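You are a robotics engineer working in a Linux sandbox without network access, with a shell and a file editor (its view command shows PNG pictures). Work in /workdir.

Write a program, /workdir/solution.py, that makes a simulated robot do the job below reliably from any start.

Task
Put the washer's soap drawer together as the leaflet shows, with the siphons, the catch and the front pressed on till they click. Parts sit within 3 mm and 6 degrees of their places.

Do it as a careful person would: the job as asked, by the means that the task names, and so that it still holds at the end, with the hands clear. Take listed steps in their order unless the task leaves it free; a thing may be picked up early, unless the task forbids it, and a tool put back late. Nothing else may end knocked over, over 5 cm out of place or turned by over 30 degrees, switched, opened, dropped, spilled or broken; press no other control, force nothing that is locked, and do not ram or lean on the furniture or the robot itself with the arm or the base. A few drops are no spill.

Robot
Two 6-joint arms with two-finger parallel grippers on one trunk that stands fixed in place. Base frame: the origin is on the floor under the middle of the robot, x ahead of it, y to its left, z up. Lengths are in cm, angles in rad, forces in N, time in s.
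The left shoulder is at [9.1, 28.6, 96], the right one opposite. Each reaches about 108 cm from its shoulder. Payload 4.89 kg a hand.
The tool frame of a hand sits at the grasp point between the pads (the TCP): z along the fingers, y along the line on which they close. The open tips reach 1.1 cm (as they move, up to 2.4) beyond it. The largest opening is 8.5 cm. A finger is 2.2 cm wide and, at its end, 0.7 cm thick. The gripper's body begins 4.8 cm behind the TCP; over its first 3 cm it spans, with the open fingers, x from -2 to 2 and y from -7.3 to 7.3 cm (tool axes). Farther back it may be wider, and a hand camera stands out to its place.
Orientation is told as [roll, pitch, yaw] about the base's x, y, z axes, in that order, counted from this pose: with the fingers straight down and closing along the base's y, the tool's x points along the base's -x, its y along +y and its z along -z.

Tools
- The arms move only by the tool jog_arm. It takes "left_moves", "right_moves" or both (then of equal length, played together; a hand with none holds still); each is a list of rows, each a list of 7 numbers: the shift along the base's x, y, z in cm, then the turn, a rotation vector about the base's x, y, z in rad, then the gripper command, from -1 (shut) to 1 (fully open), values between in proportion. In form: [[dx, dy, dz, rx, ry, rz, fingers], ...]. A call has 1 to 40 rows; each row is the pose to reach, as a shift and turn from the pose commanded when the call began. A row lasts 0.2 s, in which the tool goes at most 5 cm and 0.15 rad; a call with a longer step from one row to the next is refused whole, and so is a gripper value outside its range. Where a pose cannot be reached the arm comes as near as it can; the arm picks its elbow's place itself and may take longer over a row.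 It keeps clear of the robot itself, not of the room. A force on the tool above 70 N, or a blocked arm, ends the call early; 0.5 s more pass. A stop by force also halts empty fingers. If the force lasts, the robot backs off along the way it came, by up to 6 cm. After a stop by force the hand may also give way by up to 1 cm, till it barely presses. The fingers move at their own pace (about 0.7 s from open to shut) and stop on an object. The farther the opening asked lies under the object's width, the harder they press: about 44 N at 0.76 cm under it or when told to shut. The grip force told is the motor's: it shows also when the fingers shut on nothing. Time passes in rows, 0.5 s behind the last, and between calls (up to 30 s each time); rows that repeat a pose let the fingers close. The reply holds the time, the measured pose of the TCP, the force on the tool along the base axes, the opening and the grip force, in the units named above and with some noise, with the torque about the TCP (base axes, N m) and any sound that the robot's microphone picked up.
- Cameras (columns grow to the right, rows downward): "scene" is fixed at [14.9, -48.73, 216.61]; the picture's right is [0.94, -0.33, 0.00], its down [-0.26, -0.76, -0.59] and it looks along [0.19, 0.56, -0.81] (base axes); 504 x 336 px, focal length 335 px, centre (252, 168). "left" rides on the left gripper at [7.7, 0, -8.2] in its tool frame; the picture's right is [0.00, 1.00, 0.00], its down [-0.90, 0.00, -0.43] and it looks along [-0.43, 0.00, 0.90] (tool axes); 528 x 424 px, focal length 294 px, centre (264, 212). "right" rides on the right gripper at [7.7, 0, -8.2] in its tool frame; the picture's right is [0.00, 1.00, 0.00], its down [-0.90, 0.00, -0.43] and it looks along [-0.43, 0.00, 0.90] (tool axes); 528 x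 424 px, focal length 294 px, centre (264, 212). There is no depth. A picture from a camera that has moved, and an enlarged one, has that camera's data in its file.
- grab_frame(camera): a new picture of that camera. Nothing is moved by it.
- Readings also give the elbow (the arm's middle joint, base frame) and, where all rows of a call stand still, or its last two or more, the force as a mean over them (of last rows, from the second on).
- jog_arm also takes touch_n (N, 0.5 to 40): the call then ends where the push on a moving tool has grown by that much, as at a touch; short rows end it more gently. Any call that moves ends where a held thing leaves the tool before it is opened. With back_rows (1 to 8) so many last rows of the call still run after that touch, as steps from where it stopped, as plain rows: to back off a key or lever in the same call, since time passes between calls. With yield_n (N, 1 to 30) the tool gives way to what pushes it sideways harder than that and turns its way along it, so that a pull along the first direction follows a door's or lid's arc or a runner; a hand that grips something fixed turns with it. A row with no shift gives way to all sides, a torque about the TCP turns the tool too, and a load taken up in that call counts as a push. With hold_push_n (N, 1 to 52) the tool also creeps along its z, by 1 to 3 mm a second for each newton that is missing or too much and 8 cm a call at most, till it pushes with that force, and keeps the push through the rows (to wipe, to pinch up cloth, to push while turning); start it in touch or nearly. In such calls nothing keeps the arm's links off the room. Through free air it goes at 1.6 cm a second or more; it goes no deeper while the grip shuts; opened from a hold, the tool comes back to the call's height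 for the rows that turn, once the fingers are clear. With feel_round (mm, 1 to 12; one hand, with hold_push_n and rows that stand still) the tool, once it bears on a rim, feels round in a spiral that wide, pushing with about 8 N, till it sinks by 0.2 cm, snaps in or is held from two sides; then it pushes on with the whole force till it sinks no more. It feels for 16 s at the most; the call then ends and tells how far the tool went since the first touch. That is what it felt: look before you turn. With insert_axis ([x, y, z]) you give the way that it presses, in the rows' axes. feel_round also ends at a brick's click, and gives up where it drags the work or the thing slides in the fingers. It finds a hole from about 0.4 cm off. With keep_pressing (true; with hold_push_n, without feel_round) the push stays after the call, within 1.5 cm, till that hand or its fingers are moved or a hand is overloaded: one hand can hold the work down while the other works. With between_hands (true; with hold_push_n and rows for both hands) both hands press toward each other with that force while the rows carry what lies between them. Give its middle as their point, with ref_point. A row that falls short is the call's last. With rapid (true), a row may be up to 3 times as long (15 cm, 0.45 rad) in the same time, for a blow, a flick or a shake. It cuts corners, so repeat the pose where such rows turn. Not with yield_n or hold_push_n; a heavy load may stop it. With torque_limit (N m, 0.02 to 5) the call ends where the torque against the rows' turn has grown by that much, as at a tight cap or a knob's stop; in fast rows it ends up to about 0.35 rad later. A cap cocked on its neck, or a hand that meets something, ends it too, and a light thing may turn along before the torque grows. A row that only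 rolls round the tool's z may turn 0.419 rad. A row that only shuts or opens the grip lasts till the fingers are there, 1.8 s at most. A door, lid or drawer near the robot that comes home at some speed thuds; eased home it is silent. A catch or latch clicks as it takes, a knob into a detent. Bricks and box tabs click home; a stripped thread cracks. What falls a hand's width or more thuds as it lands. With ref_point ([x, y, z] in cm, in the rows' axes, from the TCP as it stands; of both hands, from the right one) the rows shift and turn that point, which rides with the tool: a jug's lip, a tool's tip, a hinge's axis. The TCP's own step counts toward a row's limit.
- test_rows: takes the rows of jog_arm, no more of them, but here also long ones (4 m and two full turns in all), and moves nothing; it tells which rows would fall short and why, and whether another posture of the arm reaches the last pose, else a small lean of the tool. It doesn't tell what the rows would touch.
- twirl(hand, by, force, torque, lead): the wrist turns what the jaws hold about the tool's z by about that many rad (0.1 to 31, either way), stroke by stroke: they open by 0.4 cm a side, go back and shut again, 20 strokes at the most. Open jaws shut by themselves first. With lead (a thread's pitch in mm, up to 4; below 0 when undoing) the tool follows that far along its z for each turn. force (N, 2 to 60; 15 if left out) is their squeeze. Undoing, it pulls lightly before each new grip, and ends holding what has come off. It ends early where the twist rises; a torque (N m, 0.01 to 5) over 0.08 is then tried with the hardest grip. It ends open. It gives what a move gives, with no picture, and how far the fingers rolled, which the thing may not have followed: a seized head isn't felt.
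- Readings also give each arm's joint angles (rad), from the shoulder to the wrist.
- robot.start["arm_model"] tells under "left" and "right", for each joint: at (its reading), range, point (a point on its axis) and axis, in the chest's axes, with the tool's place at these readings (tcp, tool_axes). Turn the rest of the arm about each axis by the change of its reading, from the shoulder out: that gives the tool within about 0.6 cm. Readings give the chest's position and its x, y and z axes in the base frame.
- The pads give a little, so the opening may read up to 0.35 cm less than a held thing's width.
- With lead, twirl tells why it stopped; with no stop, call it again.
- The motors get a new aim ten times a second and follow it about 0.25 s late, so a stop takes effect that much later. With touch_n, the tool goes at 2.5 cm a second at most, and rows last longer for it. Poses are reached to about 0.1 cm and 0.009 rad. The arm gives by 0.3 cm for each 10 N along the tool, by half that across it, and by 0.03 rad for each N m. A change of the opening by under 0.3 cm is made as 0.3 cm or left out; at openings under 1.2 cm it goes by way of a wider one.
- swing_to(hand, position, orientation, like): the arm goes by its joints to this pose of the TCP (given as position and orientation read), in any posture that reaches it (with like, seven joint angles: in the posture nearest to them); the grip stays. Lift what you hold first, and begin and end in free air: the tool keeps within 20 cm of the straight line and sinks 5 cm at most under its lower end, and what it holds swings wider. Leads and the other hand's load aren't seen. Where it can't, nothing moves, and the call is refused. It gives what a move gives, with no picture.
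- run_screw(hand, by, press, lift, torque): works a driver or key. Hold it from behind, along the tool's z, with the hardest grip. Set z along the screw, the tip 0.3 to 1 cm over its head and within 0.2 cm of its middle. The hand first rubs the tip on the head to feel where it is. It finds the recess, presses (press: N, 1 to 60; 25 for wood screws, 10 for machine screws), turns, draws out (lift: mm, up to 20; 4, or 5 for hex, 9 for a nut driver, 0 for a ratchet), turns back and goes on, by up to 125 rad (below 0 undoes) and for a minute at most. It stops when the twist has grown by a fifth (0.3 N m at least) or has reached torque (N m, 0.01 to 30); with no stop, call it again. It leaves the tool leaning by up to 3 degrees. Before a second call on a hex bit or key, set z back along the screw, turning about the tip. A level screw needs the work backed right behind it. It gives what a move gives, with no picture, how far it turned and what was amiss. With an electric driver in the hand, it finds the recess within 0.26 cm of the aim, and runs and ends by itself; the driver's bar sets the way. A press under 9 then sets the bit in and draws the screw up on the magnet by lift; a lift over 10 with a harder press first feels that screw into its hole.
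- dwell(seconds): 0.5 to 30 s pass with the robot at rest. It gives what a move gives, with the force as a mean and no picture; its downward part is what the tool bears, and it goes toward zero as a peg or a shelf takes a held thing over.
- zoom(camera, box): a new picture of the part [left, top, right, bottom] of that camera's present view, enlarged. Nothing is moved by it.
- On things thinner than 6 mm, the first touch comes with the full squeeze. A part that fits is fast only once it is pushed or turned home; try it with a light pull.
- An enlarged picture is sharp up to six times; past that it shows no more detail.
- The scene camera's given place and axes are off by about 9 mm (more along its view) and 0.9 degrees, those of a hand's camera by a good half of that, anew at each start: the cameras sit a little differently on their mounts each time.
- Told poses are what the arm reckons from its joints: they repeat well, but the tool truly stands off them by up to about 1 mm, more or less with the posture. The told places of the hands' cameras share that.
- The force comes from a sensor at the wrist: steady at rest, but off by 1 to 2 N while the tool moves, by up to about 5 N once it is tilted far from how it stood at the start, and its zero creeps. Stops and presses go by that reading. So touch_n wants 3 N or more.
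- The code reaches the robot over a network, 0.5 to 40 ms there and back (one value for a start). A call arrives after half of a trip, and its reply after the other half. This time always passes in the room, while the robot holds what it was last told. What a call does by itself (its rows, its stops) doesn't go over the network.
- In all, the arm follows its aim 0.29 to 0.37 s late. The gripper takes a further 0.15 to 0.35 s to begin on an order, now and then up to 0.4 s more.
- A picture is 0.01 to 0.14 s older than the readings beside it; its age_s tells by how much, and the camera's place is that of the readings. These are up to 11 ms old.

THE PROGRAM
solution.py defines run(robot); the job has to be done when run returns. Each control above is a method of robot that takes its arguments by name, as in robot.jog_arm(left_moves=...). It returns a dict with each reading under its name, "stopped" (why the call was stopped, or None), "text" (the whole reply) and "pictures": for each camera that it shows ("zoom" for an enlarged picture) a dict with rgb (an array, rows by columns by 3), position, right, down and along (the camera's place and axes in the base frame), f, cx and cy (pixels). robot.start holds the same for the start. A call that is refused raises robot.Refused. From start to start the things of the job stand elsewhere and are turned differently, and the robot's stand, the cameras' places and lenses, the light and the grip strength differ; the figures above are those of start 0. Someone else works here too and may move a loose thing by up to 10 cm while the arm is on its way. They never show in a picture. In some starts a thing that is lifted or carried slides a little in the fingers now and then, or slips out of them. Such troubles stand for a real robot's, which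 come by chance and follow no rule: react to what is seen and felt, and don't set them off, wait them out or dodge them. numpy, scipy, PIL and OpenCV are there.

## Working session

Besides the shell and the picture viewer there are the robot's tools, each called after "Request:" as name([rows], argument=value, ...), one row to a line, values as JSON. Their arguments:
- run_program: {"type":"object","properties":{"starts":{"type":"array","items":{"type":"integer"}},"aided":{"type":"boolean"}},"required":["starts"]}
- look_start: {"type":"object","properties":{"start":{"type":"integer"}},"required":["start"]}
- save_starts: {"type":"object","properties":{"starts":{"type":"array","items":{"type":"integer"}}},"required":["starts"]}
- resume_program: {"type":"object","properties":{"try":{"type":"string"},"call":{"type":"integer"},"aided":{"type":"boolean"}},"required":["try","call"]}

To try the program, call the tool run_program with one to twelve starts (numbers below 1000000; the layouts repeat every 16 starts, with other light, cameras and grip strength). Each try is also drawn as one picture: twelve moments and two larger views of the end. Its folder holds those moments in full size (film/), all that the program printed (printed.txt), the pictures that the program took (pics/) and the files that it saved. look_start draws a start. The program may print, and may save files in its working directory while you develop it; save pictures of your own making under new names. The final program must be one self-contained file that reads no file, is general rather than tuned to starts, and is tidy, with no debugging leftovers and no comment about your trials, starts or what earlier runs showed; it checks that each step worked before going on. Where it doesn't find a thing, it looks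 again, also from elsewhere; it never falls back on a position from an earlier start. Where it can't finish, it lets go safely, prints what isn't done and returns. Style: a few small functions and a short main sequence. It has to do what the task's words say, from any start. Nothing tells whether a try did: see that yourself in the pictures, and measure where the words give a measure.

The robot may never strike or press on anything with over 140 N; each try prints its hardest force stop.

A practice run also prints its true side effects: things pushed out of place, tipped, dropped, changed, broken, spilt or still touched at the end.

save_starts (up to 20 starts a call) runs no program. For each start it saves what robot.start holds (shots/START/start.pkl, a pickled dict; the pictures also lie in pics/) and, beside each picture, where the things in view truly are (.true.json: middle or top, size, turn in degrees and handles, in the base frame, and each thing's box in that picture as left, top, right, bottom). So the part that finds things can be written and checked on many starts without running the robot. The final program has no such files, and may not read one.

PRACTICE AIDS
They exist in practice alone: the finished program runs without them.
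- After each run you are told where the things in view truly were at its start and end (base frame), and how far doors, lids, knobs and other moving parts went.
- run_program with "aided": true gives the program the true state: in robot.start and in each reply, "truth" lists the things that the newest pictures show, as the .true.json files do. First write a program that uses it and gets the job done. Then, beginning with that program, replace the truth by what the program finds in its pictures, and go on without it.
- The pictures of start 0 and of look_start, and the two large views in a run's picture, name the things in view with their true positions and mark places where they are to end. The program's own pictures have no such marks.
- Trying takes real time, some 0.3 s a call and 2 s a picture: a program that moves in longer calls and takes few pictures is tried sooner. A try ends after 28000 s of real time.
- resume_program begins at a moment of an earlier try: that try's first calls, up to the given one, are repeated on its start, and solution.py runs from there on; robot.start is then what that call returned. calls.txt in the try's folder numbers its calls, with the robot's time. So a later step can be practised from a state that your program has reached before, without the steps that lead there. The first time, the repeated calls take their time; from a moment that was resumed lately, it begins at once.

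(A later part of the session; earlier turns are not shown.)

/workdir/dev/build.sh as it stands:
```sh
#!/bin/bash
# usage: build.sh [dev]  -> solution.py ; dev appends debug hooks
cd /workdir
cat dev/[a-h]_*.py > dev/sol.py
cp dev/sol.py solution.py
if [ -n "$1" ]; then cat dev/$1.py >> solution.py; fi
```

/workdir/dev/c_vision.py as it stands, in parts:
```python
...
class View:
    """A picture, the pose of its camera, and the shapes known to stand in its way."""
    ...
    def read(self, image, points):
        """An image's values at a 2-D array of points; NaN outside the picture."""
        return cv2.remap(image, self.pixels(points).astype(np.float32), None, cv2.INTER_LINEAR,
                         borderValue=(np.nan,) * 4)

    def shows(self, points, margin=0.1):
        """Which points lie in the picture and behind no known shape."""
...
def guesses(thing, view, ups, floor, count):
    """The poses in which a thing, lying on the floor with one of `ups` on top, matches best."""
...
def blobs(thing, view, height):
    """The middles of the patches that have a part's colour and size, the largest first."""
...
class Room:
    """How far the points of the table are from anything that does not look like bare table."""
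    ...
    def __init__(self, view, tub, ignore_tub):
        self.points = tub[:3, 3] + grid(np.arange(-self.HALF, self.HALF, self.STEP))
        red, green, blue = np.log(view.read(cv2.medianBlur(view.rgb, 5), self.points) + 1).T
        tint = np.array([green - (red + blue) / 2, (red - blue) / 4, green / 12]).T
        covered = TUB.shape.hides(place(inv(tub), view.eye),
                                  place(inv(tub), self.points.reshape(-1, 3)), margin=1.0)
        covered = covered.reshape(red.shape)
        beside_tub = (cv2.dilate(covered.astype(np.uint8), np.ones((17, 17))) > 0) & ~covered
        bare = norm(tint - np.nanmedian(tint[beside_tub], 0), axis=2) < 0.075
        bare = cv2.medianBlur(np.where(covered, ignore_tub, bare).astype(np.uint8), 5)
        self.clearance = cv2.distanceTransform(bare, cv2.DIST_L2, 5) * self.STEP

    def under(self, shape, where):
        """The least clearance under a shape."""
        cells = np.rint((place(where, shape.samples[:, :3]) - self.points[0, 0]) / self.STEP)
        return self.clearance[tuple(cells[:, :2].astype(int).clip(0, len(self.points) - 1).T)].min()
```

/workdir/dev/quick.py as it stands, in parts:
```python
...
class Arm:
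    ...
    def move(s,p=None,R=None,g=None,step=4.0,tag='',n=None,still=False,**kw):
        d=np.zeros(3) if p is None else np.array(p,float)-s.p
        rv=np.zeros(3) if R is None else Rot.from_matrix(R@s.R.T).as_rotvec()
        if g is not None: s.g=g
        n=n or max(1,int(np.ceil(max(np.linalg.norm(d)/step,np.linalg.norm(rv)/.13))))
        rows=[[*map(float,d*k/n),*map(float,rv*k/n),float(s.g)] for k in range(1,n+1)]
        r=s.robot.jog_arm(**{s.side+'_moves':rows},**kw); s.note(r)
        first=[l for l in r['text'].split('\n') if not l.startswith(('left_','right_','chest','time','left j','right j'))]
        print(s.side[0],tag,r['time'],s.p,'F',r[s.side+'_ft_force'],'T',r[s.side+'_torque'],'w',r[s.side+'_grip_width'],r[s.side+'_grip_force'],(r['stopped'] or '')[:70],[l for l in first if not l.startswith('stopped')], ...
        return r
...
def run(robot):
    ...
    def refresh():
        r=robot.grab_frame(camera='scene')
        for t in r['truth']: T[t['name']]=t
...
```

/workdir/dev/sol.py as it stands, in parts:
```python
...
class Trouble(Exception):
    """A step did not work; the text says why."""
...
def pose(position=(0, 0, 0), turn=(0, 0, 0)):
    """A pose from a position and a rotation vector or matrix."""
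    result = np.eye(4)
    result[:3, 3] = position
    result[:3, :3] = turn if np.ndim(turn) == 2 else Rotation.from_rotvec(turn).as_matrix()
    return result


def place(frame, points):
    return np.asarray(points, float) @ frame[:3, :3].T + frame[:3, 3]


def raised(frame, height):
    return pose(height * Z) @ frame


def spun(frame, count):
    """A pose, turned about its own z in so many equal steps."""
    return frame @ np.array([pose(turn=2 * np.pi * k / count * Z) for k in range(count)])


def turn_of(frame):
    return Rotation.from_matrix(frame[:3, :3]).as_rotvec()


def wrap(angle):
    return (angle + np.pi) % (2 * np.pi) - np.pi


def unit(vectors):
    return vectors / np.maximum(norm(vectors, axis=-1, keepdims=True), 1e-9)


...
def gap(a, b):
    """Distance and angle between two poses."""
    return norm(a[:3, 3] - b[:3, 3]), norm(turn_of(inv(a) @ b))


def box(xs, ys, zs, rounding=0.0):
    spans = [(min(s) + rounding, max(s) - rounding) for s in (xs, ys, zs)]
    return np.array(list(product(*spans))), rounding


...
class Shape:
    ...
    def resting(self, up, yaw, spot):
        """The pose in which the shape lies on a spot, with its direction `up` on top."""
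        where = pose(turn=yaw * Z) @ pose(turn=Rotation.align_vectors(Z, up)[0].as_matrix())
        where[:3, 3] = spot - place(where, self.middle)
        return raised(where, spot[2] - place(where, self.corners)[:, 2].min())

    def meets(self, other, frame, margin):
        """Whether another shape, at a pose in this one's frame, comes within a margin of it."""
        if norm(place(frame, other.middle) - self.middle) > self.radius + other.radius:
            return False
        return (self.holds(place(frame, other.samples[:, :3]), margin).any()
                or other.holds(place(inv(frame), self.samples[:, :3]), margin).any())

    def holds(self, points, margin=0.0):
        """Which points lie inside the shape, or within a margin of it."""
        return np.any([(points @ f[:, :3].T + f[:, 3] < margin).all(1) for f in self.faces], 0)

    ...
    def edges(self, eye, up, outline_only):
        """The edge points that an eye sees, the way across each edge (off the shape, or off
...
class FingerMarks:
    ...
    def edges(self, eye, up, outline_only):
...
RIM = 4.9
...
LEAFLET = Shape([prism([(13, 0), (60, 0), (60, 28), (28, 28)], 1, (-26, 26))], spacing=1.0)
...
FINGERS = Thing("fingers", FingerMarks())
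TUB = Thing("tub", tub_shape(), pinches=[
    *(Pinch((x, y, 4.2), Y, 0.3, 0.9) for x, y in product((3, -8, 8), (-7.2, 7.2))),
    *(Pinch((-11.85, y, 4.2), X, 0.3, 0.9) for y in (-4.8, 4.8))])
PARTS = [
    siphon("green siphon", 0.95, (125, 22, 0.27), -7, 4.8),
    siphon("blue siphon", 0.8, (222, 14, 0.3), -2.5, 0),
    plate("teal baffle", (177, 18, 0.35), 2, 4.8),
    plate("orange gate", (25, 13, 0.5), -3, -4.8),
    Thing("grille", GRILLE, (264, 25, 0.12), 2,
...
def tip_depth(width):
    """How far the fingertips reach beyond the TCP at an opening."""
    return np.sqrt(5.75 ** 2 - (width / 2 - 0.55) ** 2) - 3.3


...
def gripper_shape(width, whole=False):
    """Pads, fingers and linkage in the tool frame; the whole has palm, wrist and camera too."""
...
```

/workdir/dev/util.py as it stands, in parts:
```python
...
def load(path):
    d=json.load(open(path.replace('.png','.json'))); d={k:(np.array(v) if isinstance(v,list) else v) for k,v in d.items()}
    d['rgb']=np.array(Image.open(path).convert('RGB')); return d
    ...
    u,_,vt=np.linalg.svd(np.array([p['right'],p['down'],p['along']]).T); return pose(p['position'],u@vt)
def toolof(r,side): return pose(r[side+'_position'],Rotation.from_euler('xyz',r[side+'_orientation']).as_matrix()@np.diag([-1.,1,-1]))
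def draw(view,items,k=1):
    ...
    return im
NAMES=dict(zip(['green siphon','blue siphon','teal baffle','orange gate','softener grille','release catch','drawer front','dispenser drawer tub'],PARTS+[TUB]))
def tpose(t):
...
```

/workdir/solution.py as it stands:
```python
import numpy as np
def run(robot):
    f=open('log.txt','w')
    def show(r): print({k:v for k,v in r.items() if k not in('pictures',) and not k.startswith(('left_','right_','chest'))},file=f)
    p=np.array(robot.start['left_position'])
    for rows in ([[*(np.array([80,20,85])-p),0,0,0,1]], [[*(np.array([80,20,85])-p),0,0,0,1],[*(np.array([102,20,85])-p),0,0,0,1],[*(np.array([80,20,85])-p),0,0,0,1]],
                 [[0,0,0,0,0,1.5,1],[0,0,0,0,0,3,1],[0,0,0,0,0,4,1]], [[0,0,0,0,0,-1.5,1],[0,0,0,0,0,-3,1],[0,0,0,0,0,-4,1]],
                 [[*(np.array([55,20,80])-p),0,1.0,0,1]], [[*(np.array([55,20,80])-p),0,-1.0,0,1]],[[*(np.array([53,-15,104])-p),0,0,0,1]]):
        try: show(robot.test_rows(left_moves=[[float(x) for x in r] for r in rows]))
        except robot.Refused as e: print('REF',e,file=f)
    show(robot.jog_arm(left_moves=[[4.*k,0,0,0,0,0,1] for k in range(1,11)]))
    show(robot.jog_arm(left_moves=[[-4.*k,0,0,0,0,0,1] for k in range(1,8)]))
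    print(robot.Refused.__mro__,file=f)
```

View /tmp/m.png

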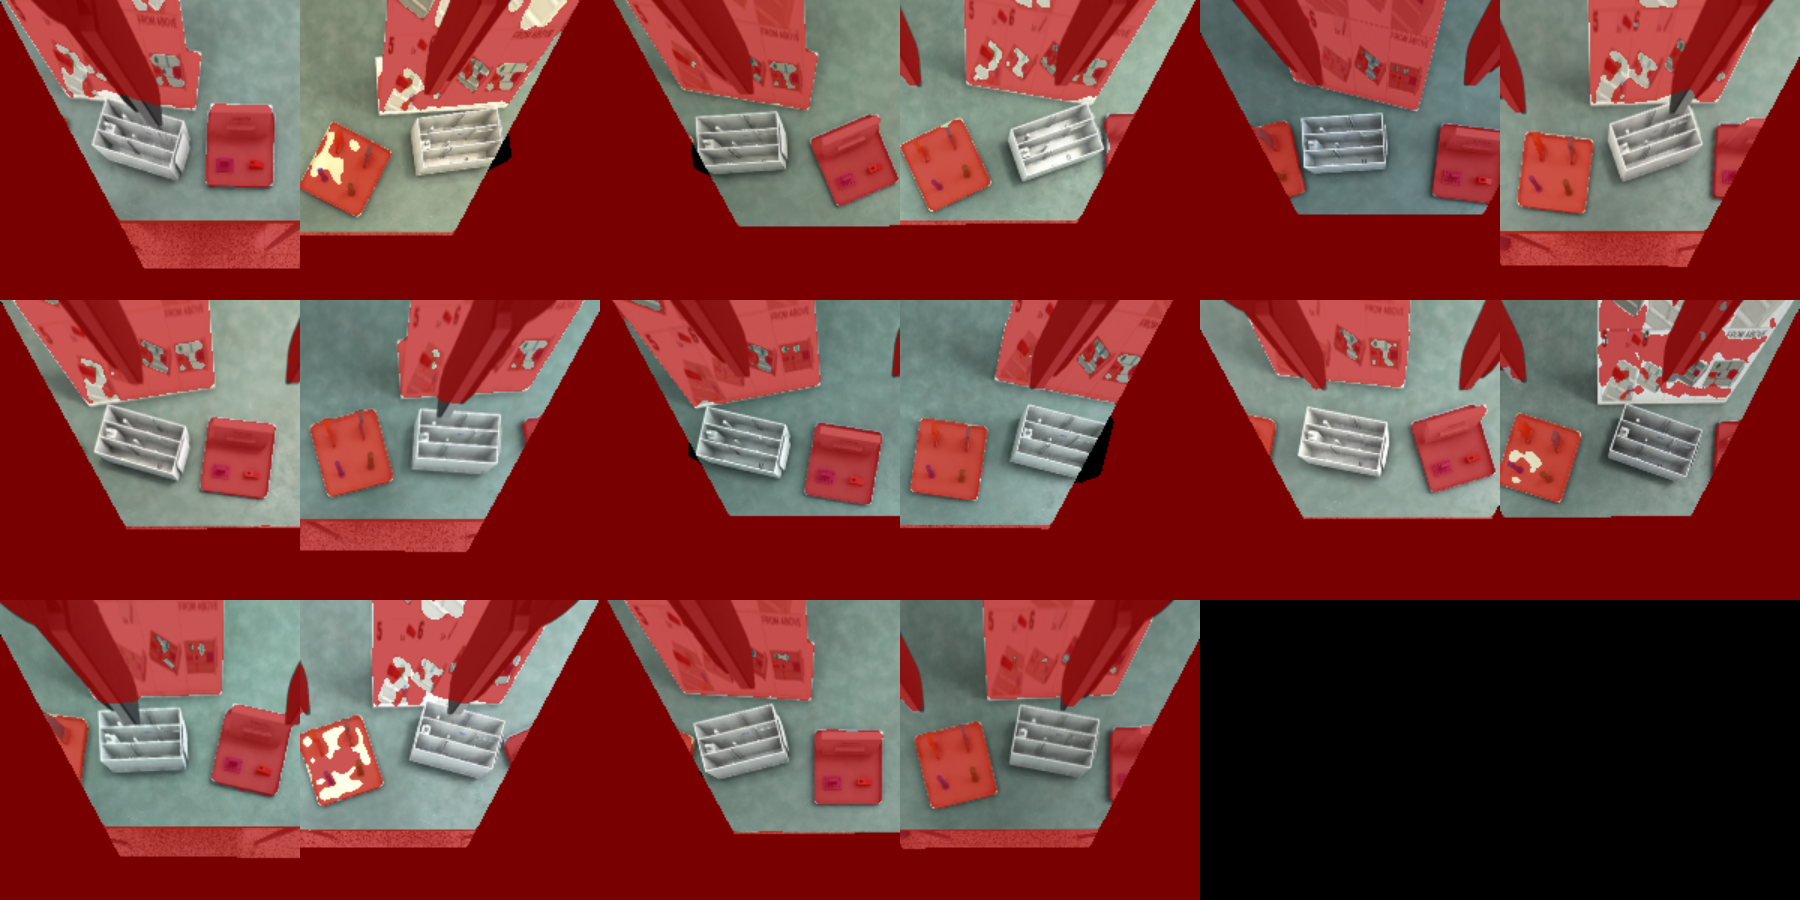

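```bash
cd /workdir; sed -i 's|(red - blue) / 4, green / 12|(red - blue) / 3, green / 12|' dev/c_vision.py
cat > dev/d_hand.py <<'E'


# ---------------------------------------------------------------- the arms

DOWN = np.diag([-1.0, 1.0, -1.0])   # the tool's axes at zero roll, pitch and yaw
OPEN = 8.52


def tool_pose(position, angles):
    return pose(position, Rotation.from_euler("xyz", angles).as_matrix() @ DOWN)


def backed(tool, distance):
    return tool @ pose(-distance * Z)


class Hand:
    """An arm with its gripper and camera. `load` is the thing held, `grip` its pose in the tool."""

    def __init__(self, robot, side):
        start = robot.start
        self.robot, self.side, self.lens = robot, side, start["pictures"][side]
        self.base = np.add(start["chest position"], start["arm_model"][side]["point"][0])
        self.opening, self.load, self.grip, self.sounds = OPEN, None, None, ""
        self.note(start)
        axes = Rotation.from_matrix(np.transpose([self.lens[k] for k in ("right", "down", "along")]))
        self.mount = inv(self.tool) @ pose(self.lens["position"], axes.as_matrix())

    def note(self, reply):
        self.tool = tool_pose(reply[self.side + "_position"], reply[self.side + "_orientation"])
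        self.width = reply[self.side + "_grip_width"]
        self.sounds += str(reply.get("heard", ""))

    def picture(self, points=None):
        """A new picture, enlarged so that it just holds the points."""
        if points is None:
            reply = self.robot.grab_frame(camera=self.side)
            self.note(reply)
            return reply["pictures"][self.side]
        view = View(self.lens, self.tool @ self.mount)
        pixels = view.pixels(points).clip(0, view.size)
        half = view.size * np.clip((np.ptp(pixels, axis=0) / view.size).max(), 1 / 6, 0.99) / 2
        middle = ((pixels.min(0) + pixels.max(0)) / 2).clip(half, view.size - half)
        reply = self.robot.zoom(camera=self.side, box=np.r_[middle - half, middle + half].tolist())
        self.note(reply)
        return reply["pictures"]["zoom"]

    def calibrate(self):
        """Finds from its wide-open fingers how the camera truly sits. Tells whether that worked."""
        views = [View(self.picture(), self.mount)]
        fits = [refine(FINGERS, pose(shift), views, [1] * 3 + [0.02] * 3, (0.4, 0.3, 0.2, 0.1))
                for shift in product((-0.9, -0.3, 0.3, 0.9), repeat=3)]
        where, support = refine(FINGERS, max(fits, key=lambda fit: fit[1])[0], views,
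                                [1] * 3 + [0.02] * 3, (0.15, 0.1, 0.06, 0.04, 0.03))
        if support > 0.85:
            self.mount = inv(where) @ self.mount
        return support > 0.85

    def bearing(self, tools):
        offset = tools[..., :3, 3] - self.base
        return np.arctan2(offset[..., 1], offset[..., 0])

    def spare(self, tools):
        """How much farther the arm could stretch at these poses."""
        wrist = tools[..., :3, 3] - 24.2 * tools[..., :3, 2] - self.base
        return 82.6 - norm(wrist - 10 * unit(wrist * (X + Y)), axis=-1)

    def nearer(self, tool):
        """A pose in free air, drawn toward the robot till it is in reach."""
        while self.spare(tool) < 0.8:
            tool = pose(0.3 * unit((self.base - tool[:3, 3]) * (X + Y))) @ tool
        return tool

    def strain(self, tools, most_lean):
        """How awkward these poses are for the arm; infinite for those that it should not take."""
        lean, spare = np.arccos(-tools[..., 2, 2].clip(-1, 1)), self.spare(tools)
        twist = abs(wrap(np.arctan2(-tools[..., 0, 1], tools[..., 1, 1]) - self.bearing(tools)))
        able = (lean < most_lean) & (abs(tools[..., 2, 1]) < 0.45) & (twist < 2.7) & (spare > 0.3)
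        return np.where(able, lean + 2 * lean ** 2 + 0.1 * twist ** 2 + (1.8 - spare).clip(0), np.inf)

    def path(self, start, goal, step=np.inf, turn=0.13):
        """Poses from one to another, turning the way round that the wrist allows."""
        ends = []
        for tool in (start, goal):
            roll, pitch, yaw = Rotation.from_matrix(tool[:3, :3] @ DOWN).as_euler("xyz")
            ends.append([*tool[:3, 3], roll, pitch,
                         self.bearing(tool) + wrap(yaw - self.bearing(tool))])
        count = int(max(gap(start, goal)[0] / step, norm(np.diff(ends, axis=0)[0, 3:]) / turn)) + 1
        return [tool_pose(v[:3], v[3:]) for v in np.linspace(*ends, count + 1)[1:]]

    def rows(self, tools):
        fingers = min(2 * self.opening / OPEN - 1, 1)
        return {self.side + "_moves": [
            np.r_[t[:3, 3] - self.tool[:3, 3], turn_of(t @ inv(self.tool)), fingers].tolist()
            for t in tools]}

    def reaches(self, *tools):
        """Whether the arm can go from here through these poses."""
        way = [t for a, b in zip((self.tool, *tools), tools) for t in self.path(a, b, turn=0.8)]
        return "fall short" not in self.robot.test_rows(**self.rows(way))["text"]

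    def jog(self, tools, **options):
        """Plays poses as rows. Tells whether they ended early, as `options` may ask for."""
        reply = self.robot.jog_arm(**self.rows(tools), **options)
        self.note(reply)
        if self.load in PARTS and self.width < 0.6:
            name, self.load = self.load.name, None
            raise Trouble(f"the {name} slipped out of the fingers")
        if reply["stopped"] and not options:
            raise Trouble(reply["stopped"])
        return bool(reply["stopped"])

    def move(self, goal, step=3.0, **options):
        """Goes straight to a pose and comes to rest. Tells whether it touched on the way."""
        tools = self.path(self.tool, goal, step, 0.1) + [goal]
        for k in range(0, len(tools), 24):
            piece = tools[k:k + 24]
            if self.jog(piece, **options):
                return True
            if gap(self.tool, piece[-1])[0] > 1.5:
                raise Trouble(f"the {self.side} arm does not reach")
        return False

    def settle(self, goal):
        """Goes to a pose nearby as exactly as the arm can."""
        for _ in range(6):
            self.move(goal, 0.8)
            if norm((self.tool - goal)[:2, 3]) < 0.05:
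                break

    def fingers(self, opening):
        if abs(opening - self.opening) > 0.05:
            self.opening = opening
            self.jog([self.tool] * 2)

    def release(self):
        """Opens just enough to let go, and draws back."""
        self.load = None
        self.fingers(self.width + SLACK)
        self.move(self.nearer(backed(self.tool, 4)), 1.0)

    def clicked(self):
        return self.sounds.rfind("snap") > self.sounds.rfind("pop")
E
cat > dev/e_bench.py <<'E'


# ---------------------------------------------------------------- finding things

LOOKOUTS = [(78, 1), (78, 28), (78, -28), (62, 20), (62, -20), (90, 40), (90, -40),
            (68, 52), (68, -52)]
LOOSE, STANDING = [1, 1, 0.5, 0.15, 0.15, 0.15], [1, 1, 0.3, 0.004, 0.004, 0.1]


class Bench:
    """The two hands, and what is known of the table and the things on it."""

    def __init__(self, robot):
        self.hands = [Hand(robot, "left"), Hand(robot, "right")]
        self.table, self.leaflet, self.where, self.done = 74.0, None, {}, []

    def things(self):
        """The poses of all known things, loose, fitted or held."""
        return {**self.where, **{part: self.where[TUB] @ part.seat for part in self.done},
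                **{hand.load: hand.tool @ hand.grip for hand in self.hands if hand.load}}

    def middle(self, thing):
        return place(self.where[thing], thing.shape.middle)

    def hand_for(self, spot):
        return self.hands[int(spot[1] < 0)]

    def use(self, spot):
        """The hand on the side of a spot. The other one makes way."""
        self.park(self.hand_for(spot * (X - Y) - 1e-6 * Y * 0) if False else
                  self.hands[1 - self.hands.index(self.hand_for(spot))])
        return self.hand_for(spot)

    def park(self, hand):
        self.travel(hand, tool_pose((52, 1.1 * hand.base[1], self.table + 30), (0, 0, 0)))

    def travel(self, hand, goal):
        """Takes a hand and its load up, over all that stands on the table, and down to a pose."""
        points = gripper_shape(0, True).corners
        if hand.load:
            points = np.vstack([points, place(hand.grip, hand.load.shape.corners)])
        hang = max(-(points @ t[2, :3]).min() for t in [hand.tool] + hand.path(hand.tool, goal))
        tops = [place(where, thing.shape.corners)[:, 2].max()
                for thing, where in self.things().items() if thing is not hand.load]
        height = max(tops, default=self.table) + 1.2 + hang
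        way = [hand.nearer(raised(t, max(height - t[2, 3], 0))) for t in (hand.tool, goal)]
        for tool, step in zip(way + [goal], (1.5, 3.0, 1.5)):
            if not np.allclose(hand.tool, tool, atol=0.2) or gap(hand.tool, tool)[1] > 0.02:
                hand.move(tool, step)

    def look_at(self, spot, swing=0.0):
        """Turns a hand's camera on a spot, from high above and clear of the fingers."""
        hand = self.use(spot)
        tool = tool_pose((0, 0, 0), (0, -0.2, swing))
        tool[:3, 3] = np.r_[spot[:2], self.table + 2] - place(tool @ hand.mount, (0, -4, 43))
        self.travel(hand, hand.nearer(tool))
        hand.fingers(OPEN)
        return hand

    def view(self, hand, thing=None, points=None):
        """A hand's view of a thing, in which all else that is known counts as in the way."""
        picture = hand.picture(points)
        blockers = [(other.shape, where) for other, where in self.things().items()
                    if other is not thing and thing]
        blockers.append((gripper_shape(round(hand.width, 1)), hand.tool))
        return View(picture, hand.tool @ hand.mount, blockers)

    def close_up(self, hand, thing, margin=0.8):
        corners = place(self.things()[thing], thing.shape.corners)
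        return self.view(hand, thing, np.vstack([corners + d for d in cube(margin)]))

    def on_table(self, spot):
        """Whether a loose thing could lie at a spot."""
        return 35 < spot[0] < 112 and abs(spot[1]) < 75 and not (
            self.leaflet is not None and LEAFLET.holds(place(inv(self.leaflet), [spot]), -2)[0])


def cube(half):
    return box(*[(-half, half)] * 3)[0]


def ways_up(thing):
    return [Z] + [up for group in thing.rests for up in group if up is not Z]


def suspects(bench, thing, view):
    """The spots in a wide view at which a thing may be."""
    if thing.colour:
        spots = blobs(thing, view, bench.table + 2)
    else:
        fits = [refine(thing, guess, [view], LOOSE)
                for guess in guesses(thing, view, ways_up(thing), bench.table + 0.2, 8)]
        spots = [place(where, thing.shape.middle)
                 for where, support in sorted(fits, key=lambda fit: -fit[1]) if support > 0.3]
    spots = [spot for spot in spots if bench.on_table(spot)]
    return [s for k, s in enumerate(spots) if all(norm(s - t) > 4 for t in spots[:k])][:3]


def examine(bench, thing, spot):
    """Looks at a spot from two sides. If the thing is there, notes its pose and says so."""
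    views, starts = [], [bench.where[thing]] if thing in bench.where else []
    for swing in (-0.45, 0.45):
        hand = bench.look_at(spot, swing)
        views.append(bench.view(hand, thing, spot + cube(0.7 * thing.shape.radius + 1.5)))
    for ups in (ways_up(thing), ALL_WAYS):
        for view in views:
            starts += guesses(thing, view, ups, bench.table + 0.2, 5)
        where, support = max((refine(thing, start, views, LOOSE) for start in starts),
                             key=lambda fit: fit[1])
        if support > 0.65 or support < 0.3 or thing is TUB:
            break
    if where[2, 2] > 0.997:
        level = pose(place(where, thing.shape.middle), np.cross(where[:3, 2], Z))
        where, support = refine(thing, level @ pose(-level[:3, 3]) @ where, views, STANDING)
    if support > 0.5:
        bench.where[thing] = where
    return support > 0.5


def find(bench, *things):
    """Finds things anew, from one lookout after the other, the nearest first."""
    missing, lookouts = list(things), [np.r_[spot, bench.table] for spot in LOOKOUTS]
    if things[0] in bench.where:
        lookouts.sort(key=lambda spot: norm(spot - bench.middle(things[0])))
    for lookout in lookouts:
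        hand = bench.look_at(lookout)
        view = bench.view(hand)
        for thing in list(missing):
            if any(examine(bench, thing, spot) for spot in suspects(bench, thing, view)):
                missing.remove(thing)
        if not missing:
            return
    raise Trouble("not found: " + ", ".join(thing.name for thing in missing))


def track(bench, hand, thing, views):
    """Adds a close view of a thing at rest to `views`, and fits the thing to them all."""
    views.append(bench.close_up(hand, thing))
    doubt = STANDING if bench.where[thing][2, 2] > 0.999 else LOOSE
    if refine(thing, bench.where[thing], views[-1:], doubt)[1] < 0.35:
        raise Trouble(f"the {thing.name} is not where it was")
    bench.where[thing] = refine(thing, bench.where[thing], views, doubt, FINE)[0]


def track_load(bench, hand, axis):
    """Measures anew how the load sits in the fingers, which close along an axis of it."""
    view, across = bench.close_up(hand, hand.load), 1 - axis
    doubt = np.r_[0.01 + 0.1 * across, 0.003 + 0.03 * axis]
    where, support = refine(hand.load, hand.tool @ hand.grip, [view], doubt, FINE)
    if support < 0.3:
        raise Trouble(f"the {hand.load.name} has shifted in the fingers")
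    hand.grip = inv(hand.tool) @ where
E
python3 - <<'E'
e=open('/workdir/dev/e_bench.py').read()
e=e.replace('''        self.park(self.hand_for(spot * (X - Y) - 1e-6 * Y * 0) if False else
                  self.hands[1 - self.hands.index(self.hand_for(spot))])
        return self.hand_for(spot)
''','''        hand = self.hand_for(spot)
        self.park(self.hands[1 - self.hands.index(hand)])
        return hand
''')
e=e.replace('''

class Bench:''','''FINE = (0.6, 0.4, 0.25, 0.15, 0.1, 0.06)
ALL_WAYS = [up for up in product((-1, 0, 1), repeat=3) if any(up)]


class Bench:''')
open('/workdir/dev/e_bench.py','w').write(e)
E
cat > dev/f_plan.py <<'E'


# ---------------------------------------------------------------- choosing a grasp

SLACK = 0.8   # how much wider than their load the fingers open to let go
Grasp = namedtuple("Grasp", "tool pinch cost")   # tool: the tool's pose in the thing's frame
Plan = namedtuple("Plan", "grasp start opening goal")


@lru_cache(maxsize=None)
def grasps(thing):
    """All ways to pinch a thing, from all round and with a deep or a shallow bite."""
    found = []
    for rank, pinch in enumerate(thing.pinches):
        for sign, k, bite, aside in product((1, -1), range(32), np.arange(pinch.bite, 0, -0.3),
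                                            (0, 0.7, -0.7)):
            along = pose(turn=k * np.pi / 16 * pinch.axis)[:3, :3] @ (X if pinch.axis[2] else -Z)
            axes = np.c_[np.cross(sign * pinch.axis, along), sign * pinch.axis, along]
            tool = pose(pinch.point, axes) @ pose((aside, 0, bite - tip_depth(pinch.width)))
            found.append(Grasp(tool, pinch, 0.3 * rank + 1.5 * (pinch.bite - bite) + abs(aside)))
    return found


def is_clear(bench, thing, where, grasp, opening):
    """Whether the gripper has room round a thing, both open and closed on it."""
    tool, bottom = where @ grasp.tool, place(where, thing.shape.corners)[:, 2].min()
    floor = min(bottom, bench.table + 0.45)
    others = [(other.shape, at) for other, at in bench.things().items() if other is not thing]
    for width in (grasp.pinch.width + 0.1, opening):
        gripper = gripper_shape(round(width, 1), True)
        needed = floor + np.where(gripper.corners[:, 2] > -1, 0.1, 0.3 - 0.2 * gripper.corners[:, 2])
        if (place(tool, gripper.corners)[:, 2] < needed).any():
            return False
        if any(gripper.meets(shape, inv(tool) @ at, 0.0)
               for shape, at in [(thing.shape, where), (LEAFLET, bench.leaflet)] + others):
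            return False
    return True


def plan_move(bench, hand, thing, goals, costs, most_lean):
    """The easiest grasp with which a hand can bring a thing to one of the goals, or None."""
    starts, options = spun(bench.where[thing], thing.spins), []
    for grasp in grasps(thing):
        picks = hand.strain(starts @ grasp.tool, most_lean)
        if picks.min() < np.inf:
            puts = hand.strain(goals @ grasp.tool, most_lean) + costs
            cost = grasp.cost + picks.min() + puts.min() + bench.daring * np.random.rand()
            options += [(cost, grasp, picks, puts)] * int(cost < np.inf)
    for _, grasp, picks, puts in sorted(options, key=lambda option: option[0]):
        width = grasp.pinch.width
        start, opening = next(((start, opening) for opening in (min(width + 2.6, OPEN), width + SLACK)
                               for start in easiest(starts, picks)
                               if is_clear(bench, thing, start, grasp, opening)), (None, 0))
        goal = next((goal for goal in easiest(goals, puts)
                     if opening and is_clear(bench, thing, goal, grasp, width + SLACK)), None)
        if goal is not None and hand.reaches(start @ grasp.tool, goal @ grasp.tool):
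            return Plan(grasp, start, opening, goal)
    return None


def easiest(poses, costs):
    return [poses[k] for k in np.argsort(costs)[:12] if costs[k] < np.inf]


def survey_room(bench, ignore_tub):
    hand = bench.look_at(bench.middle(TUB) - 6 * X)
    return Room(bench.view(hand), bench.where[TUB], ignore_tub)


def plan_fitting(bench, hand, part):
    """A way to put a part straight into the tub. One that cannot stand may be held aslant."""
    seats = bench.where[TUB] @ spun(part.seat, part.spins)
    turns = np.array([gap(seat, bench.where[part])[1] for seat in seats]) * (part.spins == 2)
    if part.rests[0][0] is Z:
        return plan_move(bench, hand, part, seats, 0.3 * turns, 0.45)
    return plan_move(bench, hand, part, np.r_[seats, raised(seats, 1.2)],
                     np.r_[0.3 * turns, 2 + 0.3 * turns], 1.02)


def plan_righting(bench, part):
    """A way to set a part down on bare table, as much nearer to upright as one grasp allows."""
    room = survey_room(bench, False)
    hand = bench.use(bench.middle(part))
    reach = norm((room.points - hand.base)[..., :2], axis=2)
    merit = (room.clearance.clip(max=part.shape.radius + 3) - 0.3 * (abs(reach - 66) - 10).clip(0)
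             - 0.05 * norm(room.points - bench.middle(part), axis=2))
    spot = room.points[np.unravel_index(merit.argmax(), merit.shape)]
    goals, costs = [], []
    for rank, group in enumerate(part.rests):
        for up, k in product(group, range(16)):
            for goal in spun(part.shape.resting(up, k * np.pi / 8, spot), min(part.spins, 2)):
                goals.append(goal)
                costs.append(10 * rank + 4 * (2.5 - room.under(part.shape, goal)).clip(0))
    return plan_move(bench, hand, part, np.array(goals), np.array(costs), 1.02)
E
cat > dev/g_steps.py <<'E'


# ---------------------------------------------------------------- the steps

NUDGES = [(0, 0), (0.12, 0), (-0.12, 0), (0, 0.15), (0, -0.15), (0.25, 0), (-0.25, 0),
          (0, 0.3), (0, -0.3)]


def survey(bench):
    """Gauges both cameras, and finds the tub and the parts."""
    for hand in bench.hands:
        spots = [np.array((x, hand.base[1] * share, 0)) for share in (0.6, 1) for x in (72, 84, 60)]
        if not any(bench.look_at(spot).calibrate() for spot in spots):
            raise Trouble(f"the {hand.side} camera could not be gauged")
    find(bench, TUB)
    bench.table, bench.leaflet = bench.where[TUB][2, 3], pose(bench.where[TUB][:3, 3])
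    find(bench, *PARTS)


def take(bench, hand, thing, plan):
    """Closes in on a thing, looking at each step whether it is still there, and grips it."""
    bench.where[thing], grasp, views = plan.start, plan.grasp, []
    bench.travel(hand, hand.nearer(backed(plan.start @ grasp.tool, 12)))
    track(bench, hand, thing, views)
    hand.fingers(plan.opening)
    hand.move(hand.nearer(backed(bench.where[thing] @ grasp.tool, 5)), 2.0)
    track(bench, hand, thing, views)
    goal = bench.where[thing] @ grasp.tool
    if hand.move(goal, 0.5, touch_n=5) and gap(hand.tool, goal)[0] > 0.3:
        raise Trouble(f"the fingers met something on the way to the {thing.name}")
    track(bench, hand, thing, views)
    hand.settle(bench.where[thing] @ grasp.tool)
    hand.fingers(0)
    if abs(hand.width - grasp.pinch.width) > 0.35:
        hand.fingers(plan.opening)
        raise Trouble(f"the fingers did not close on the {thing.name}")
    off = inv(hand.tool) @ bench.where[thing] @ grasp.tool
    hand.load, hand.grip = thing, pose(off[:3, 3] * (X + Z), turn_of(off) * Y) @ inv(grasp.tool)


def set_down(bench, hand, goal):
    """Lowers the load till it stands, and lets go."""
    part, tool = hand.load, goal @ inv(hand.grip)
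    bench.travel(hand, hand.nearer(raised(tool, 1.5)))
    hand.move(raised(tool, -0.6), 0.2, touch_n=4)
    bench.where[part] = hand.tool @ hand.grip
    hand.release()


def bring_tub_near(bench):
    """Slides the tub over bare table, if need be, till the arms reach all seats still empty."""
    def spare(tub):
        return min(bench.hand_for(bench.middle(part)).spare(
            tool_pose(place(tub @ part.seat, part.top) + 7 * Z, (0, 0, 0)))
            for part in PARTS if part not in bench.done)

    tub = bench.where[TUB]
    if spare(tub) > 1:
        return
    room, goals, costs = survey_room(bench, True), [], []
    for back, aside, turn in product(range(0, 28), range(-10, 11, 2), (0, -0.15, 0.15, -0.3, 0.3)):
        half, goal = [pose((-s * back, s * aside, 0)) @ tub @ pose(turn=s * turn * Z) for s in (0.5, 1)]
        if spare(goal) > 1.6:
            clearance = min(room.under(TUB.shape, half), room.under(TUB.shape, goal))
            goals += [goal] * int(clearance > 0)
            costs += [0.2 * np.hypot(back, aside) + abs(turn) + max(3 - clearance, 0)] * int(clearance > 0)
    hand = bench.use(bench.middle(TUB))
    plan = goals and plan_move(bench, hand, TUB, np.array(goals), np.array(costs), 0.45)
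    if not plan:
        raise Trouble("the tub cannot be brought within reach")
    take(bench, hand, TUB, plan)
    hand.move(plan.goal @ inv(hand.grip), 0.8)
    bench.where[TUB] = plan.goal
    hand.release()
    if not examine(bench, TUB, bench.middle(TUB)):
        raise Trouble("the tub is not where it was put")


def insert(bench, hand, part, plan):
    """Carries the held part to the tub, lines it up, feels it into its seat and lets go."""
    def tool(x, y, z):
        return bench.where[TUB] @ pose((x, y, z)) @ seat @ inv(hand.grip)

    seat, views = inv(bench.where[TUB]) @ plan.goal, []
    entry = part.entry - (seat - part.seat)[2, 3]
    bench.travel(hand, hand.nearer(tool(3, 0, RIM + 3.5 - seat[2, 3])))
    track_load(bench, hand, plan.grasp.pinch.axis)
    track(bench, hand, TUB, views)
    hand.move(hand.nearer(tool(0, 0, RIM + 3 - seat[2, 3])), 1.5)
    hand.move(tool(0, 0, max(entry, RIM - seat[2, 3]) + 0.5), 1.0)
    track_load(bench, hand, plan.grasp.pinch.axis)
    track(bench, hand, TUB, views)
    for x, y in NUDGES:
        hand.settle(tool(x, y, entry + 0.4))
        hand.move(tool(x, y, -0.3), 0.25, touch_n=6)
        if (hand.tool - tool(0, 0, 0))[2, 3] < entry / 2:
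            bench.where[part] = hand.tool @ hand.grip
            hand.release()
            return
        hand.move(raised(hand.tool, 0.4))
    raise Trouble(f"the {part.name} does not go in")


def press_home(bench, hand, part):
    """Presses a part down with the shut fingertips till it clicks, or lightly if it has no click."""
    top, home = place(bench.where[part], part.top), place(bench.where[TUB] @ part.seat, part.top)
    yaw = np.arctan2(-hand.tool[0, 1], hand.tool[1, 1])
    tool = tool_pose(np.r_[top[:2], home[2] + tip_depth(0)], (0, 0, yaw))
    above = raised(tool, max(top[2] - home[2], 0) + 1.5)
    hand.move(above, 1.5)
    hand.fingers(0)
    hand.settle(raised(above, -0.8))
    hand.move(raised(tool, -0.6), 0.25, touch_n=5)
    for force in (20, 30, 40, 52) if part.clicks else (8,):
        if not hand.clicked():
            hand.jog([hand.tool] * 6, hold_push_n=force)
    height = (hand.tool - tool)[2, 3]
    hand.move(hand.nearer(raised(above, 5)), 1.5)
    if part.clicks != hand.clicked() or abs(height) > 0.4:
        raise Trouble(f"the {part.name} did not go home")


def check_seated(bench, hand, part):
    """Looks whether a part sits within 3 mm and 6 degrees of its place."""
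    hand.fingers(OPEN)
    bench.where[part] = seat = bench.where[TUB] @ part.seat
    track(bench, hand, TUB, [])
    where, support = refine(part, seat, [bench.close_up(hand, part)],
                            [0.3, 0.3, 0.03, 0.02, 0.02, 0.05], FINE)
    distance, angle = gap(where, bench.where[TUB] @ part.seat)
    if support < 0.3 or distance > 0.3 or angle > 0.1:
        raise Trouble(f"the {part.name} is not seen in its place")


def advance(bench, part):
    """Fits a part if one grasp can do it, else sets it down more upright. Tells if it is fitted."""
    bring_tub_near(bench)
    hand = bench.use(bench.middle(part))
    plan = plan_fitting(bench, hand, part)
    if plan:
        take(bench, hand, part, plan)
        hand.sounds = ""
        insert(bench, hand, part, plan)
        press_home(bench, hand, part)
        check_seated(bench, hand, part)
        return True
    plan = plan_righting(bench, part)
    if not plan:
        raise Trouble(f"the {part.name} cannot be gripped as it lies")
    take(bench, hand, part, plan)
    set_down(bench, hand, plan.goal)
    return False


def empty_hands(bench):
    """Puts back whatever is held and draws the hands up."""
    for hand in bench.hands:
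        if hand.load in PARTS:
            set_down(bench, hand, bench.where[hand.load])
        elif hand.load:
            hand.release()
        elif hand.tool[2, 3] < bench.table + 15:
            hand.move(hand.nearer(backed(hand.tool, 4)), 1.0)


def fit(bench, part):
    """Works on a part till it is fitted, looking anew after each move and each mishap."""
    for attempt in range(10):
        bench.daring = 0.3 * attempt
        try:
            if attempt:
                empty_hands(bench)
                find(bench, TUB)
                find(bench, part)
            if advance(bench, part):
                bench.done.append(part)
                return
        except (Trouble, bench.hands[0].robot.Refused) as trouble:
            print(f"{part.name}: {trouble}")
    raise Trouble(f"the {part.name} could not be fitted")


def run(robot):
    bench = Bench(robot)
    try:
        survey(bench)
        for part in PARTS:
            fit(bench, part)
        print("The drawer is put together.")
    except (Trouble, robot.Refused) as trouble:
        print(f"Stopped: {trouble}. Not fitted:",
              ", ".join(part.name for part in PARTS if part not in bench.done))
    empty_hands(bench)
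    for hand in bench.hands:
        bench.park(hand)
E
cat > dev/hook.py <<'E'


# ================================================================ DEV HOOKS
import time as _time, pickle as _pickle, os as _os
np.set_printoptions(precision=2, suppress=True, linewidth=200)
_LOG = open("log.txt", "w"); _T = {}; _S = {"n": 0, "t": 0, "pics": 0, "ov": 0}
_NAMES = dict(zip(['green siphon','blue siphon','teal baffle','orange gate','softener grille','release catch','drawer front','dispenser drawer tub'], PARTS + [TUB]))
def _log(*a): print(f"[{_S['n']:3d} {_S['t']:5.0f}]", *a, file=_LOG, flush=True)
def _yaw(w): return np.degrees(np.arctan2(w[1, 0], w[0, 0]))
def _desc(thing, w):
    m = place(w, np.array([.4, 0, 2.52]) if thing is TUB else thing.shape.middle)
    s = f"{m} yaw {_yaw(w):.1f} up {w[2,:3]}"
    if thing in _T: s += f" ERR {m - _T[thing]['centre']} truth yaw {_T[thing]['yaw']} tilt {_T[thing]['tilt']}"
    return s
def _overlay(view, thing, where, tag):
    im = view.rgb.clip(0, 255).astype('u1').copy()
    pts, _, _ = thing.shape.edges(place(inv(where), view.eye), where[2, :3], bool(thing.colour)); P = place(where, pts)
    for (u, v), s in zip(view.pixels(P), view.shows(P)):
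        if abs(u) < 2000 and abs(v) < 2000: cv2.circle(im, (int(u * 16), int(v * 16)), 14, (255, 0, 255) if s else (255, 255, 0), -1, cv2.LINE_AA, 4)
    _os.makedirs("ov", exist_ok=True); cv2.imwrite(f"ov/{view.n:03d}_{thing.name.split()[-1]}_{tag}.jpg", im[..., ::-1])
class _Robot:
    def __init__(s, r): s.r, s.start, s.Refused = r, r.start, r.Refused
    def __getattr__(s, name):
        def call(**kw):
            _S["n"] += 1
            try: reply = getattr(s.r, name)(**kw)
            except s.Refused as e: _log("REFUSED", name, e); raise
            _S["t"] = reply.get("time", _S["t"])
            if name in ("zoom", "grab_frame"):
                for t in reply.get("truth", []):
                    if t["name"] in _NAMES: _T[_NAMES[t["name"]]] = t
            if name == "test_rows" and "short" in reply["text"]: _log("  test_rows", reply["text"][:130])
            if name == "jog_arm":
                side = "left" if "left_moves" in kw else "right"; opt = {k: v for k, v in kw.items() if "moves" not in k}
                short = [l[:110] for l in reply["text"].split("\n") if "reach" in l or "short" in l]
                _log("    jog", side[0], len(kw[side + "_moves"]), np.array(reply[side + "_position"]), reply[side + "_orientation"], "F", reply[side + "_ft_force"], "w", reply[side + "_grip_width"], opt or "", (reply["stopped"] or "")[:60], *short, "HEARD " + reply["heard"] if "heard" in reply else "")
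            return reply
        return call
def _wrap(name, after=None):
    f = globals()[name]
    def g(*a, **k):
        _log(name, *[x.name for x in a if isinstance(x, Thing)]) if not after else None
        t = _time.process_time()
        try: r = f(*a, **k)
        except Trouble as e:
            if not getattr(e, "told", 0): _log("TROUBLE in", name, e); e.told = 1
            raise
        if after: after(r, _time.process_time() - t, *a)
        return r
    globals()[name] = g
_fits = []
_refine = refine
def refine(thing, guess, views, doubt, *a):
    r = _refine(thing, guess, views, doubt, *a); _fits.append((thing, guess, views, r)); del _fits[:-80]; return r
_view = Bench.view
def _v(self, hand, thing=None, points=None):
    v = _view(self, hand, thing, points); v.n = _S["n"]
    _META[v.n] = dict(camera=v.camera, tool=hand.tool, width=hand.width, things={t.name: w for t, w in self.things().items()}, thing=thing and thing.name, truth={t.name: q for t, q in _T.items()})
    return v
_META = {}
Bench.view = _v
def _a_examine(r, dt, bench, thing, spot):
    th, _, views, (w, s) = _fits[-1]
    if r: w = bench.where[thing]
    _log("examine", thing.name, r, f"{dt:.1f}s", np.sort([f[3][1] for f in _fits if f[2] is views])[::-1][:6], f"last {s:.2f}", _desc(thing, w))
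    for v in views: _overlay(v, thing, w, "ex")
def _a_track(r, dt, bench, hand, thing, views):
    _log("  track", thing.name, f"{_fits[-2][3][1]:.2f} {_fits[-1][3][1]:.2f}", "single-joint", (inv(_fits[-1][3][0]) @ _fits[-2][3][0])[:3, 3], _desc(thing, bench.where[thing])); _overlay(views[-1], thing, bench.where[thing], "tr")
def _a_load(r, dt, bench, hand, axis):
    th, g, views, (w, s) = _fits[-1]; m = place(w, th.shape.middle) - place(g, th.shape.middle)
    _log("  load", th.name, f"{s:.2f}", "shift(tool)", hand.tool[:3, :3].T @ m, "turn", np.degrees(turn_of(inv(hand.tool) @ w @ inv(g) @ hand.tool)), _desc(th, w)); _overlay(views[-1], th, w, "ld")
def _a_plan(r, dt, bench, hand, thing, *a):
    if not r: return _log("plan", thing.name, f"{dt:.1f}s NONE")
    e = lambda t: np.degrees(Rotation.from_matrix(t[:3, :3] @ DOWN).as_euler("xyz")).round()
    _log("plan", thing.name, hand.side, f"{dt:.1f}s", r.grasp.pinch.point, r.grasp.pinch.axis, f"cost {r.grasp.cost:.2f} open {r.opening:.1f}", e(r.start @ r.grasp.tool), e(r.goal @ r.grasp.tool), "goal", r.goal[:3, 3], "up", r.goal[2, :3])
def _a_check(r, dt, bench, hand, part):
    th, g, views, (w, s) = _fits[-1]; d = inv(bench.where[TUB] @ part.seat) @ w
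    _log("check", part.name, f"{s:.2f}", d[:3, 3], np.degrees(turn_of(d))); _overlay(views[-1], th, w, "ck")
def _a_susp(r, dt, bench, thing, view): _log("suspects", thing.name, f"{dt:.1f}s", *[s.round() for s in r])
for _n, _a in dict(examine=_a_examine, track=_a_track, track_load=_a_load, plan_move=_a_plan, check_seated=_a_check, suspects=_a_susp, take=None, insert=None, press_home=None, set_down=None, find=None, advance=None, empty_hands=None).items(): _wrap(_n, _a)
_run = run
def run(robot):
    try: _run(_Robot(robot))
    finally: _pickle.dump(_META, open("meta.pkl", "wb"))
E
sed -i 's/self.table, self.leaflet, self.where, self.done = 74.0, None, {}, \[\]/self.table, self.leaflet, self.where, self.done = 74.0, None, {}, []\n        self.daring = 0.0/' dev/e_bench.py
sed -i 's|cat dev/\[a-h\]_\*.py|cat dev/[a-h]_*.py|; s|if \[ -n "\$1" \]; then cat dev/\$1.py >> solution.py; fi|for h in "$@"; do cat dev/$h.py >> solution.py; done|' dev/build.sh; dev/build.sh hook; python3 -c "
import os; os.chdir('/tmp'); exec(open('/workdir/solution.py').read()); print([len(grasps(t)) for t in PARTS])"; wc -l dev/sol.py
```

```text
[768, 768, 384, 384, 1728, 768, 2880]
1051 dev/sol.py
```

Request:
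run_program(starts=[3], aided=true)

```text
start 3: the program crashed; ended at 5 s after 3 calls; force stops 0; side effects: none; picture: runs/013_start3/film.png
truly, at the start (base frame, cm): dispenser drawer tub middle [76.4, 0.1, 76.5], turned -71.0 degrees; orange gate middle [74.0, 41.6, 77.3], turned -65.0 degrees; teal baffle middle [78.1, 32.5, 77.3], turned -65.0 degrees; softener grille middle [70.2, -23.9, 75.7], turned -89.0 degrees; blue siphon middle [63.5, 36.8, 77.1], turned -65.0 degrees; green siphon middle [67.7, 27.7, 77.1], turned -65.0 degrees; release catch middle [70.4, -34.2, 75.2], turned -89.0 degrees; drawer front middle [80.3, -28.7, 77.8], turned -179.0 degrees; siphon tray middle [70.6, 34.6, 74.9], turned -65.0 degrees; drawer front tray middle [75.3, -28.8, 74.7], turned -89.0 degrees
truly, at the end (base frame, cm): dispenser drawer tub middle [76.4, 0.1, 76.5], turned -71.0 degrees; orange gate middle [74.0, 41.6, 77.3], turned -65.0 degrees; teal baffle middle [78.1, 32.5, 77.3], turned -65.0 degrees; softener grille middle [70.2, -23.9, 75.7], turned -89.0 degrees; blue siphon middle [63.5, 36.8, 77.1], turned -65.0 degrees; green siphon middle [67.7, 27.7, 77.1], turned -65.0 degrees; release catch middle [70.4, -34.2, 75.2], turned -89.0 degrees; drawer front middle [80.3, -28.7, 77.8], turned -179.0 degrees; siphon tray middle [70.6, 34.6, 74.9], turned -65.0 degrees; drawer front tray middle [75.3, -28.8, 74.7], turned -89.0 degrees
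Traceback (most recent call last):
  File "solution.py", line 1134, in run
    try: _run(_Robot(robot))
         ~~~~^^^^^^^^^^^^^^^
  File "solution.py", line 1042, in run
    survey(bench)
    ~~~~~~^^^^^^^
  File "solution.py", line 869, in survey
    if not any(bench.look_at(spot).calibrate() for spot in spots):
           ~~~^^^^^^^^^^^^^^^^^^^^^^^^^^^^^^^^^^^^^^^^^^^^^^^^^^^
  File "solution.py", line 869, in <genexpr>
    if not any(bench.look_at(spot).calibrate() for spot in spots):
               ~~~~~~~~~~~~~~~~~~~~~~~~~~~~~^^
  File "solution.py", line 514, in calibrate
    views = [View(self.picture(), self.mount)]
                  ~~~~~~~~~~~~^^
  File "solution.py", line 502, in picture
    self.note(reply)
    ~~~~~~~~~^^^^^^^
  File "solution.py", line 494, in note
    self.tool = tool_pose(reply[self.side + "_position"], reply[self.side + "_orientation"])
                          ~~~~~^^^^^^^^^^^^^^^^^^^^^^^^^
KeyError: 'left_position'
```

```bash
cd /workdir; python3 - <<'E'
d=open('dev/d_hand.py').read()
d=d.replace('''def backed(''','''def camera_pose(picture):
    axes = np.transpose([picture[key] for key in ("right", "down", "along")])
    return pose(picture["position"], Rotation.from_matrix(axes).as_matrix())


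def backed(''')
d=d.replace('''        axes = Rotation.from_matrix(np.transpose([self.lens[k] for k in ("right", "down", "along")]))
        self.mount = inv(self.tool) @ pose(self.lens["position"], axes.as_matrix())
''','''        self.mount = self.told_mount = inv(self.tool) @ camera_pose(self.lens)
''')
i=d.index('    def picture('); j=d.index('    def calibrate')
d=d[:i]+'''    def picture(self, points=None):
        """A new picture; if points are given, enlarged so that it just holds them."""
        if points is None:
            picture = self.robot.grab_frame(camera=self.side)["pictures"][self.side]
        else:
            view = View(self.lens, self.tool @ self.mount)
            pixels = view.pixels(points).clip(0, view.size)
            half = view.size * np.clip((np.ptp(pixels, axis=0) / view.size).max(), 1 / 6, 0.99) / 2
            middle = ((pixels.min(0) + pixels.max(0)) / 2).clip(half, view.size - half)
            part = np.r_[middle - half, middle + half].tolist()
            picture = self.robot.zoom(camera=self.side, box=part)["pictures"]["zoom"]
        self.tool = camera_pose(picture) @ inv(self.told_mount)
        return picture

'''+d[j:]
open('dev/d_hand.py','w').write(d)
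E
dev/build.sh hook
```

```text
(no output)
```

Request:
run_program(starts=[3], aided=true)

```text
start 3: the program crashed; ended at 71 s after 37 calls; force stops 0; side effects: none; picture: runs/014_start3/film.png
truly, at the start (base frame, cm): dispenser drawer tub middle [76.4, 0.1, 76.5], turned -71.0 degrees; orange gate middle [74.0, 41.6, 77.3], turned -65.0 degrees; teal baffle middle [78.1, 32.5, 77.3], turned -65.0 degrees; softener grille middle [70.2, -23.9, 75.7], turned -89.0 degrees; blue siphon middle [63.5, 36.8, 77.1], turned -65.0 degrees; green siphon middle [67.7, 27.7, 77.1], turned -65.0 degrees; release catch middle [70.4, -34.2, 75.2], turned -89.0 degrees; drawer front middle [80.3, -28.7, 77.8], turned -179.0 degrees; siphon tray middle [70.6, 34.6, 74.9], turned -65.0 degrees; drawer front tray middle [75.3, -28.8, 74.7], turned -89.0 degrees
truly, at the end (base frame, cm): dispenser drawer tub middle [76.4, 0.1, 76.5], turned -71.0 degrees; teal baffle middle [78.1, 32.5, 77.3], turned -65.0 degrees; softener grille middle [70.2, -23.9, 75.7], turned -89.0 degrees; green siphon middle [67.7, 27.7, 77.1], turned -65.0 degrees; release catch middle [70.4, -34.2, 75.2], turned -89.0 degrees; drawer front middle [80.3, -28.7, 77.8], turned -179.0 degrees; drawer front tray middle [75.3, -28.8, 74.7], turned -89.0 degrees
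  return _methods._mean(a, axis=axis, dtype=dtype,
  ret = ret.dtype.type(ret / rcount)
Traceback (most recent call last):
  File "solution.py", line 1138, in run
    try: _run(_Robot(robot))
         ~~~~^^^^^^^^^^^^^^^
  File "solution.py", line 1046, in run
    survey(bench)
    ~~~~~~^^^^^^^
  File "solution.py", line 877, in survey
    find(bench, *PARTS)
    ~~~~^^^^^^^^^^^^^^^
  File "solution.py", line 1099, in g
    try: r = f(*a, **k)
             ~^^^^^^^^^
  File "solution.py", line 743, in find
    if any(examine(bench, thing, spot) for spot in suspects(bench, thing, view)):
       ~~~^^^^^^^^^^^^^^^^^^^^^^^^^^^^^^^^^^^^^^^^^^^^^^^^^^^^^^^^^^^^^^^^^^^^^^
  File "solution.py", line 743, in <genexpr>
    if any(examine(bench, thing, spot) for spot in suspects(bench, thing, view)):
           ~~~~~~~^^^^^^^^^^^^^^^^^^^^
  File "solution.py", line 1099, in g
    try: r = f(*a, **k)
             ~^^^^^^^^^
  File "solution.py", line 721, in examine
    starts += guesses(thing, view, ups, bench.table + 0.2, 5)
              ~~~~~~~^^^^^^^^^^^^^^^^^^^^^^^^^^^^^^^^^^^^^^^^
  File "solution.py", line 419, in guesses
    level = floor + round(2 * (np.median(points[:, 2]) - floor)) / 2
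                    ~~~~~^^^^^^^^^^^^^^^^^^^^^^^^^^^^^^^^^^^^^^^
ValueError: cannot convert float NaN to integer
```

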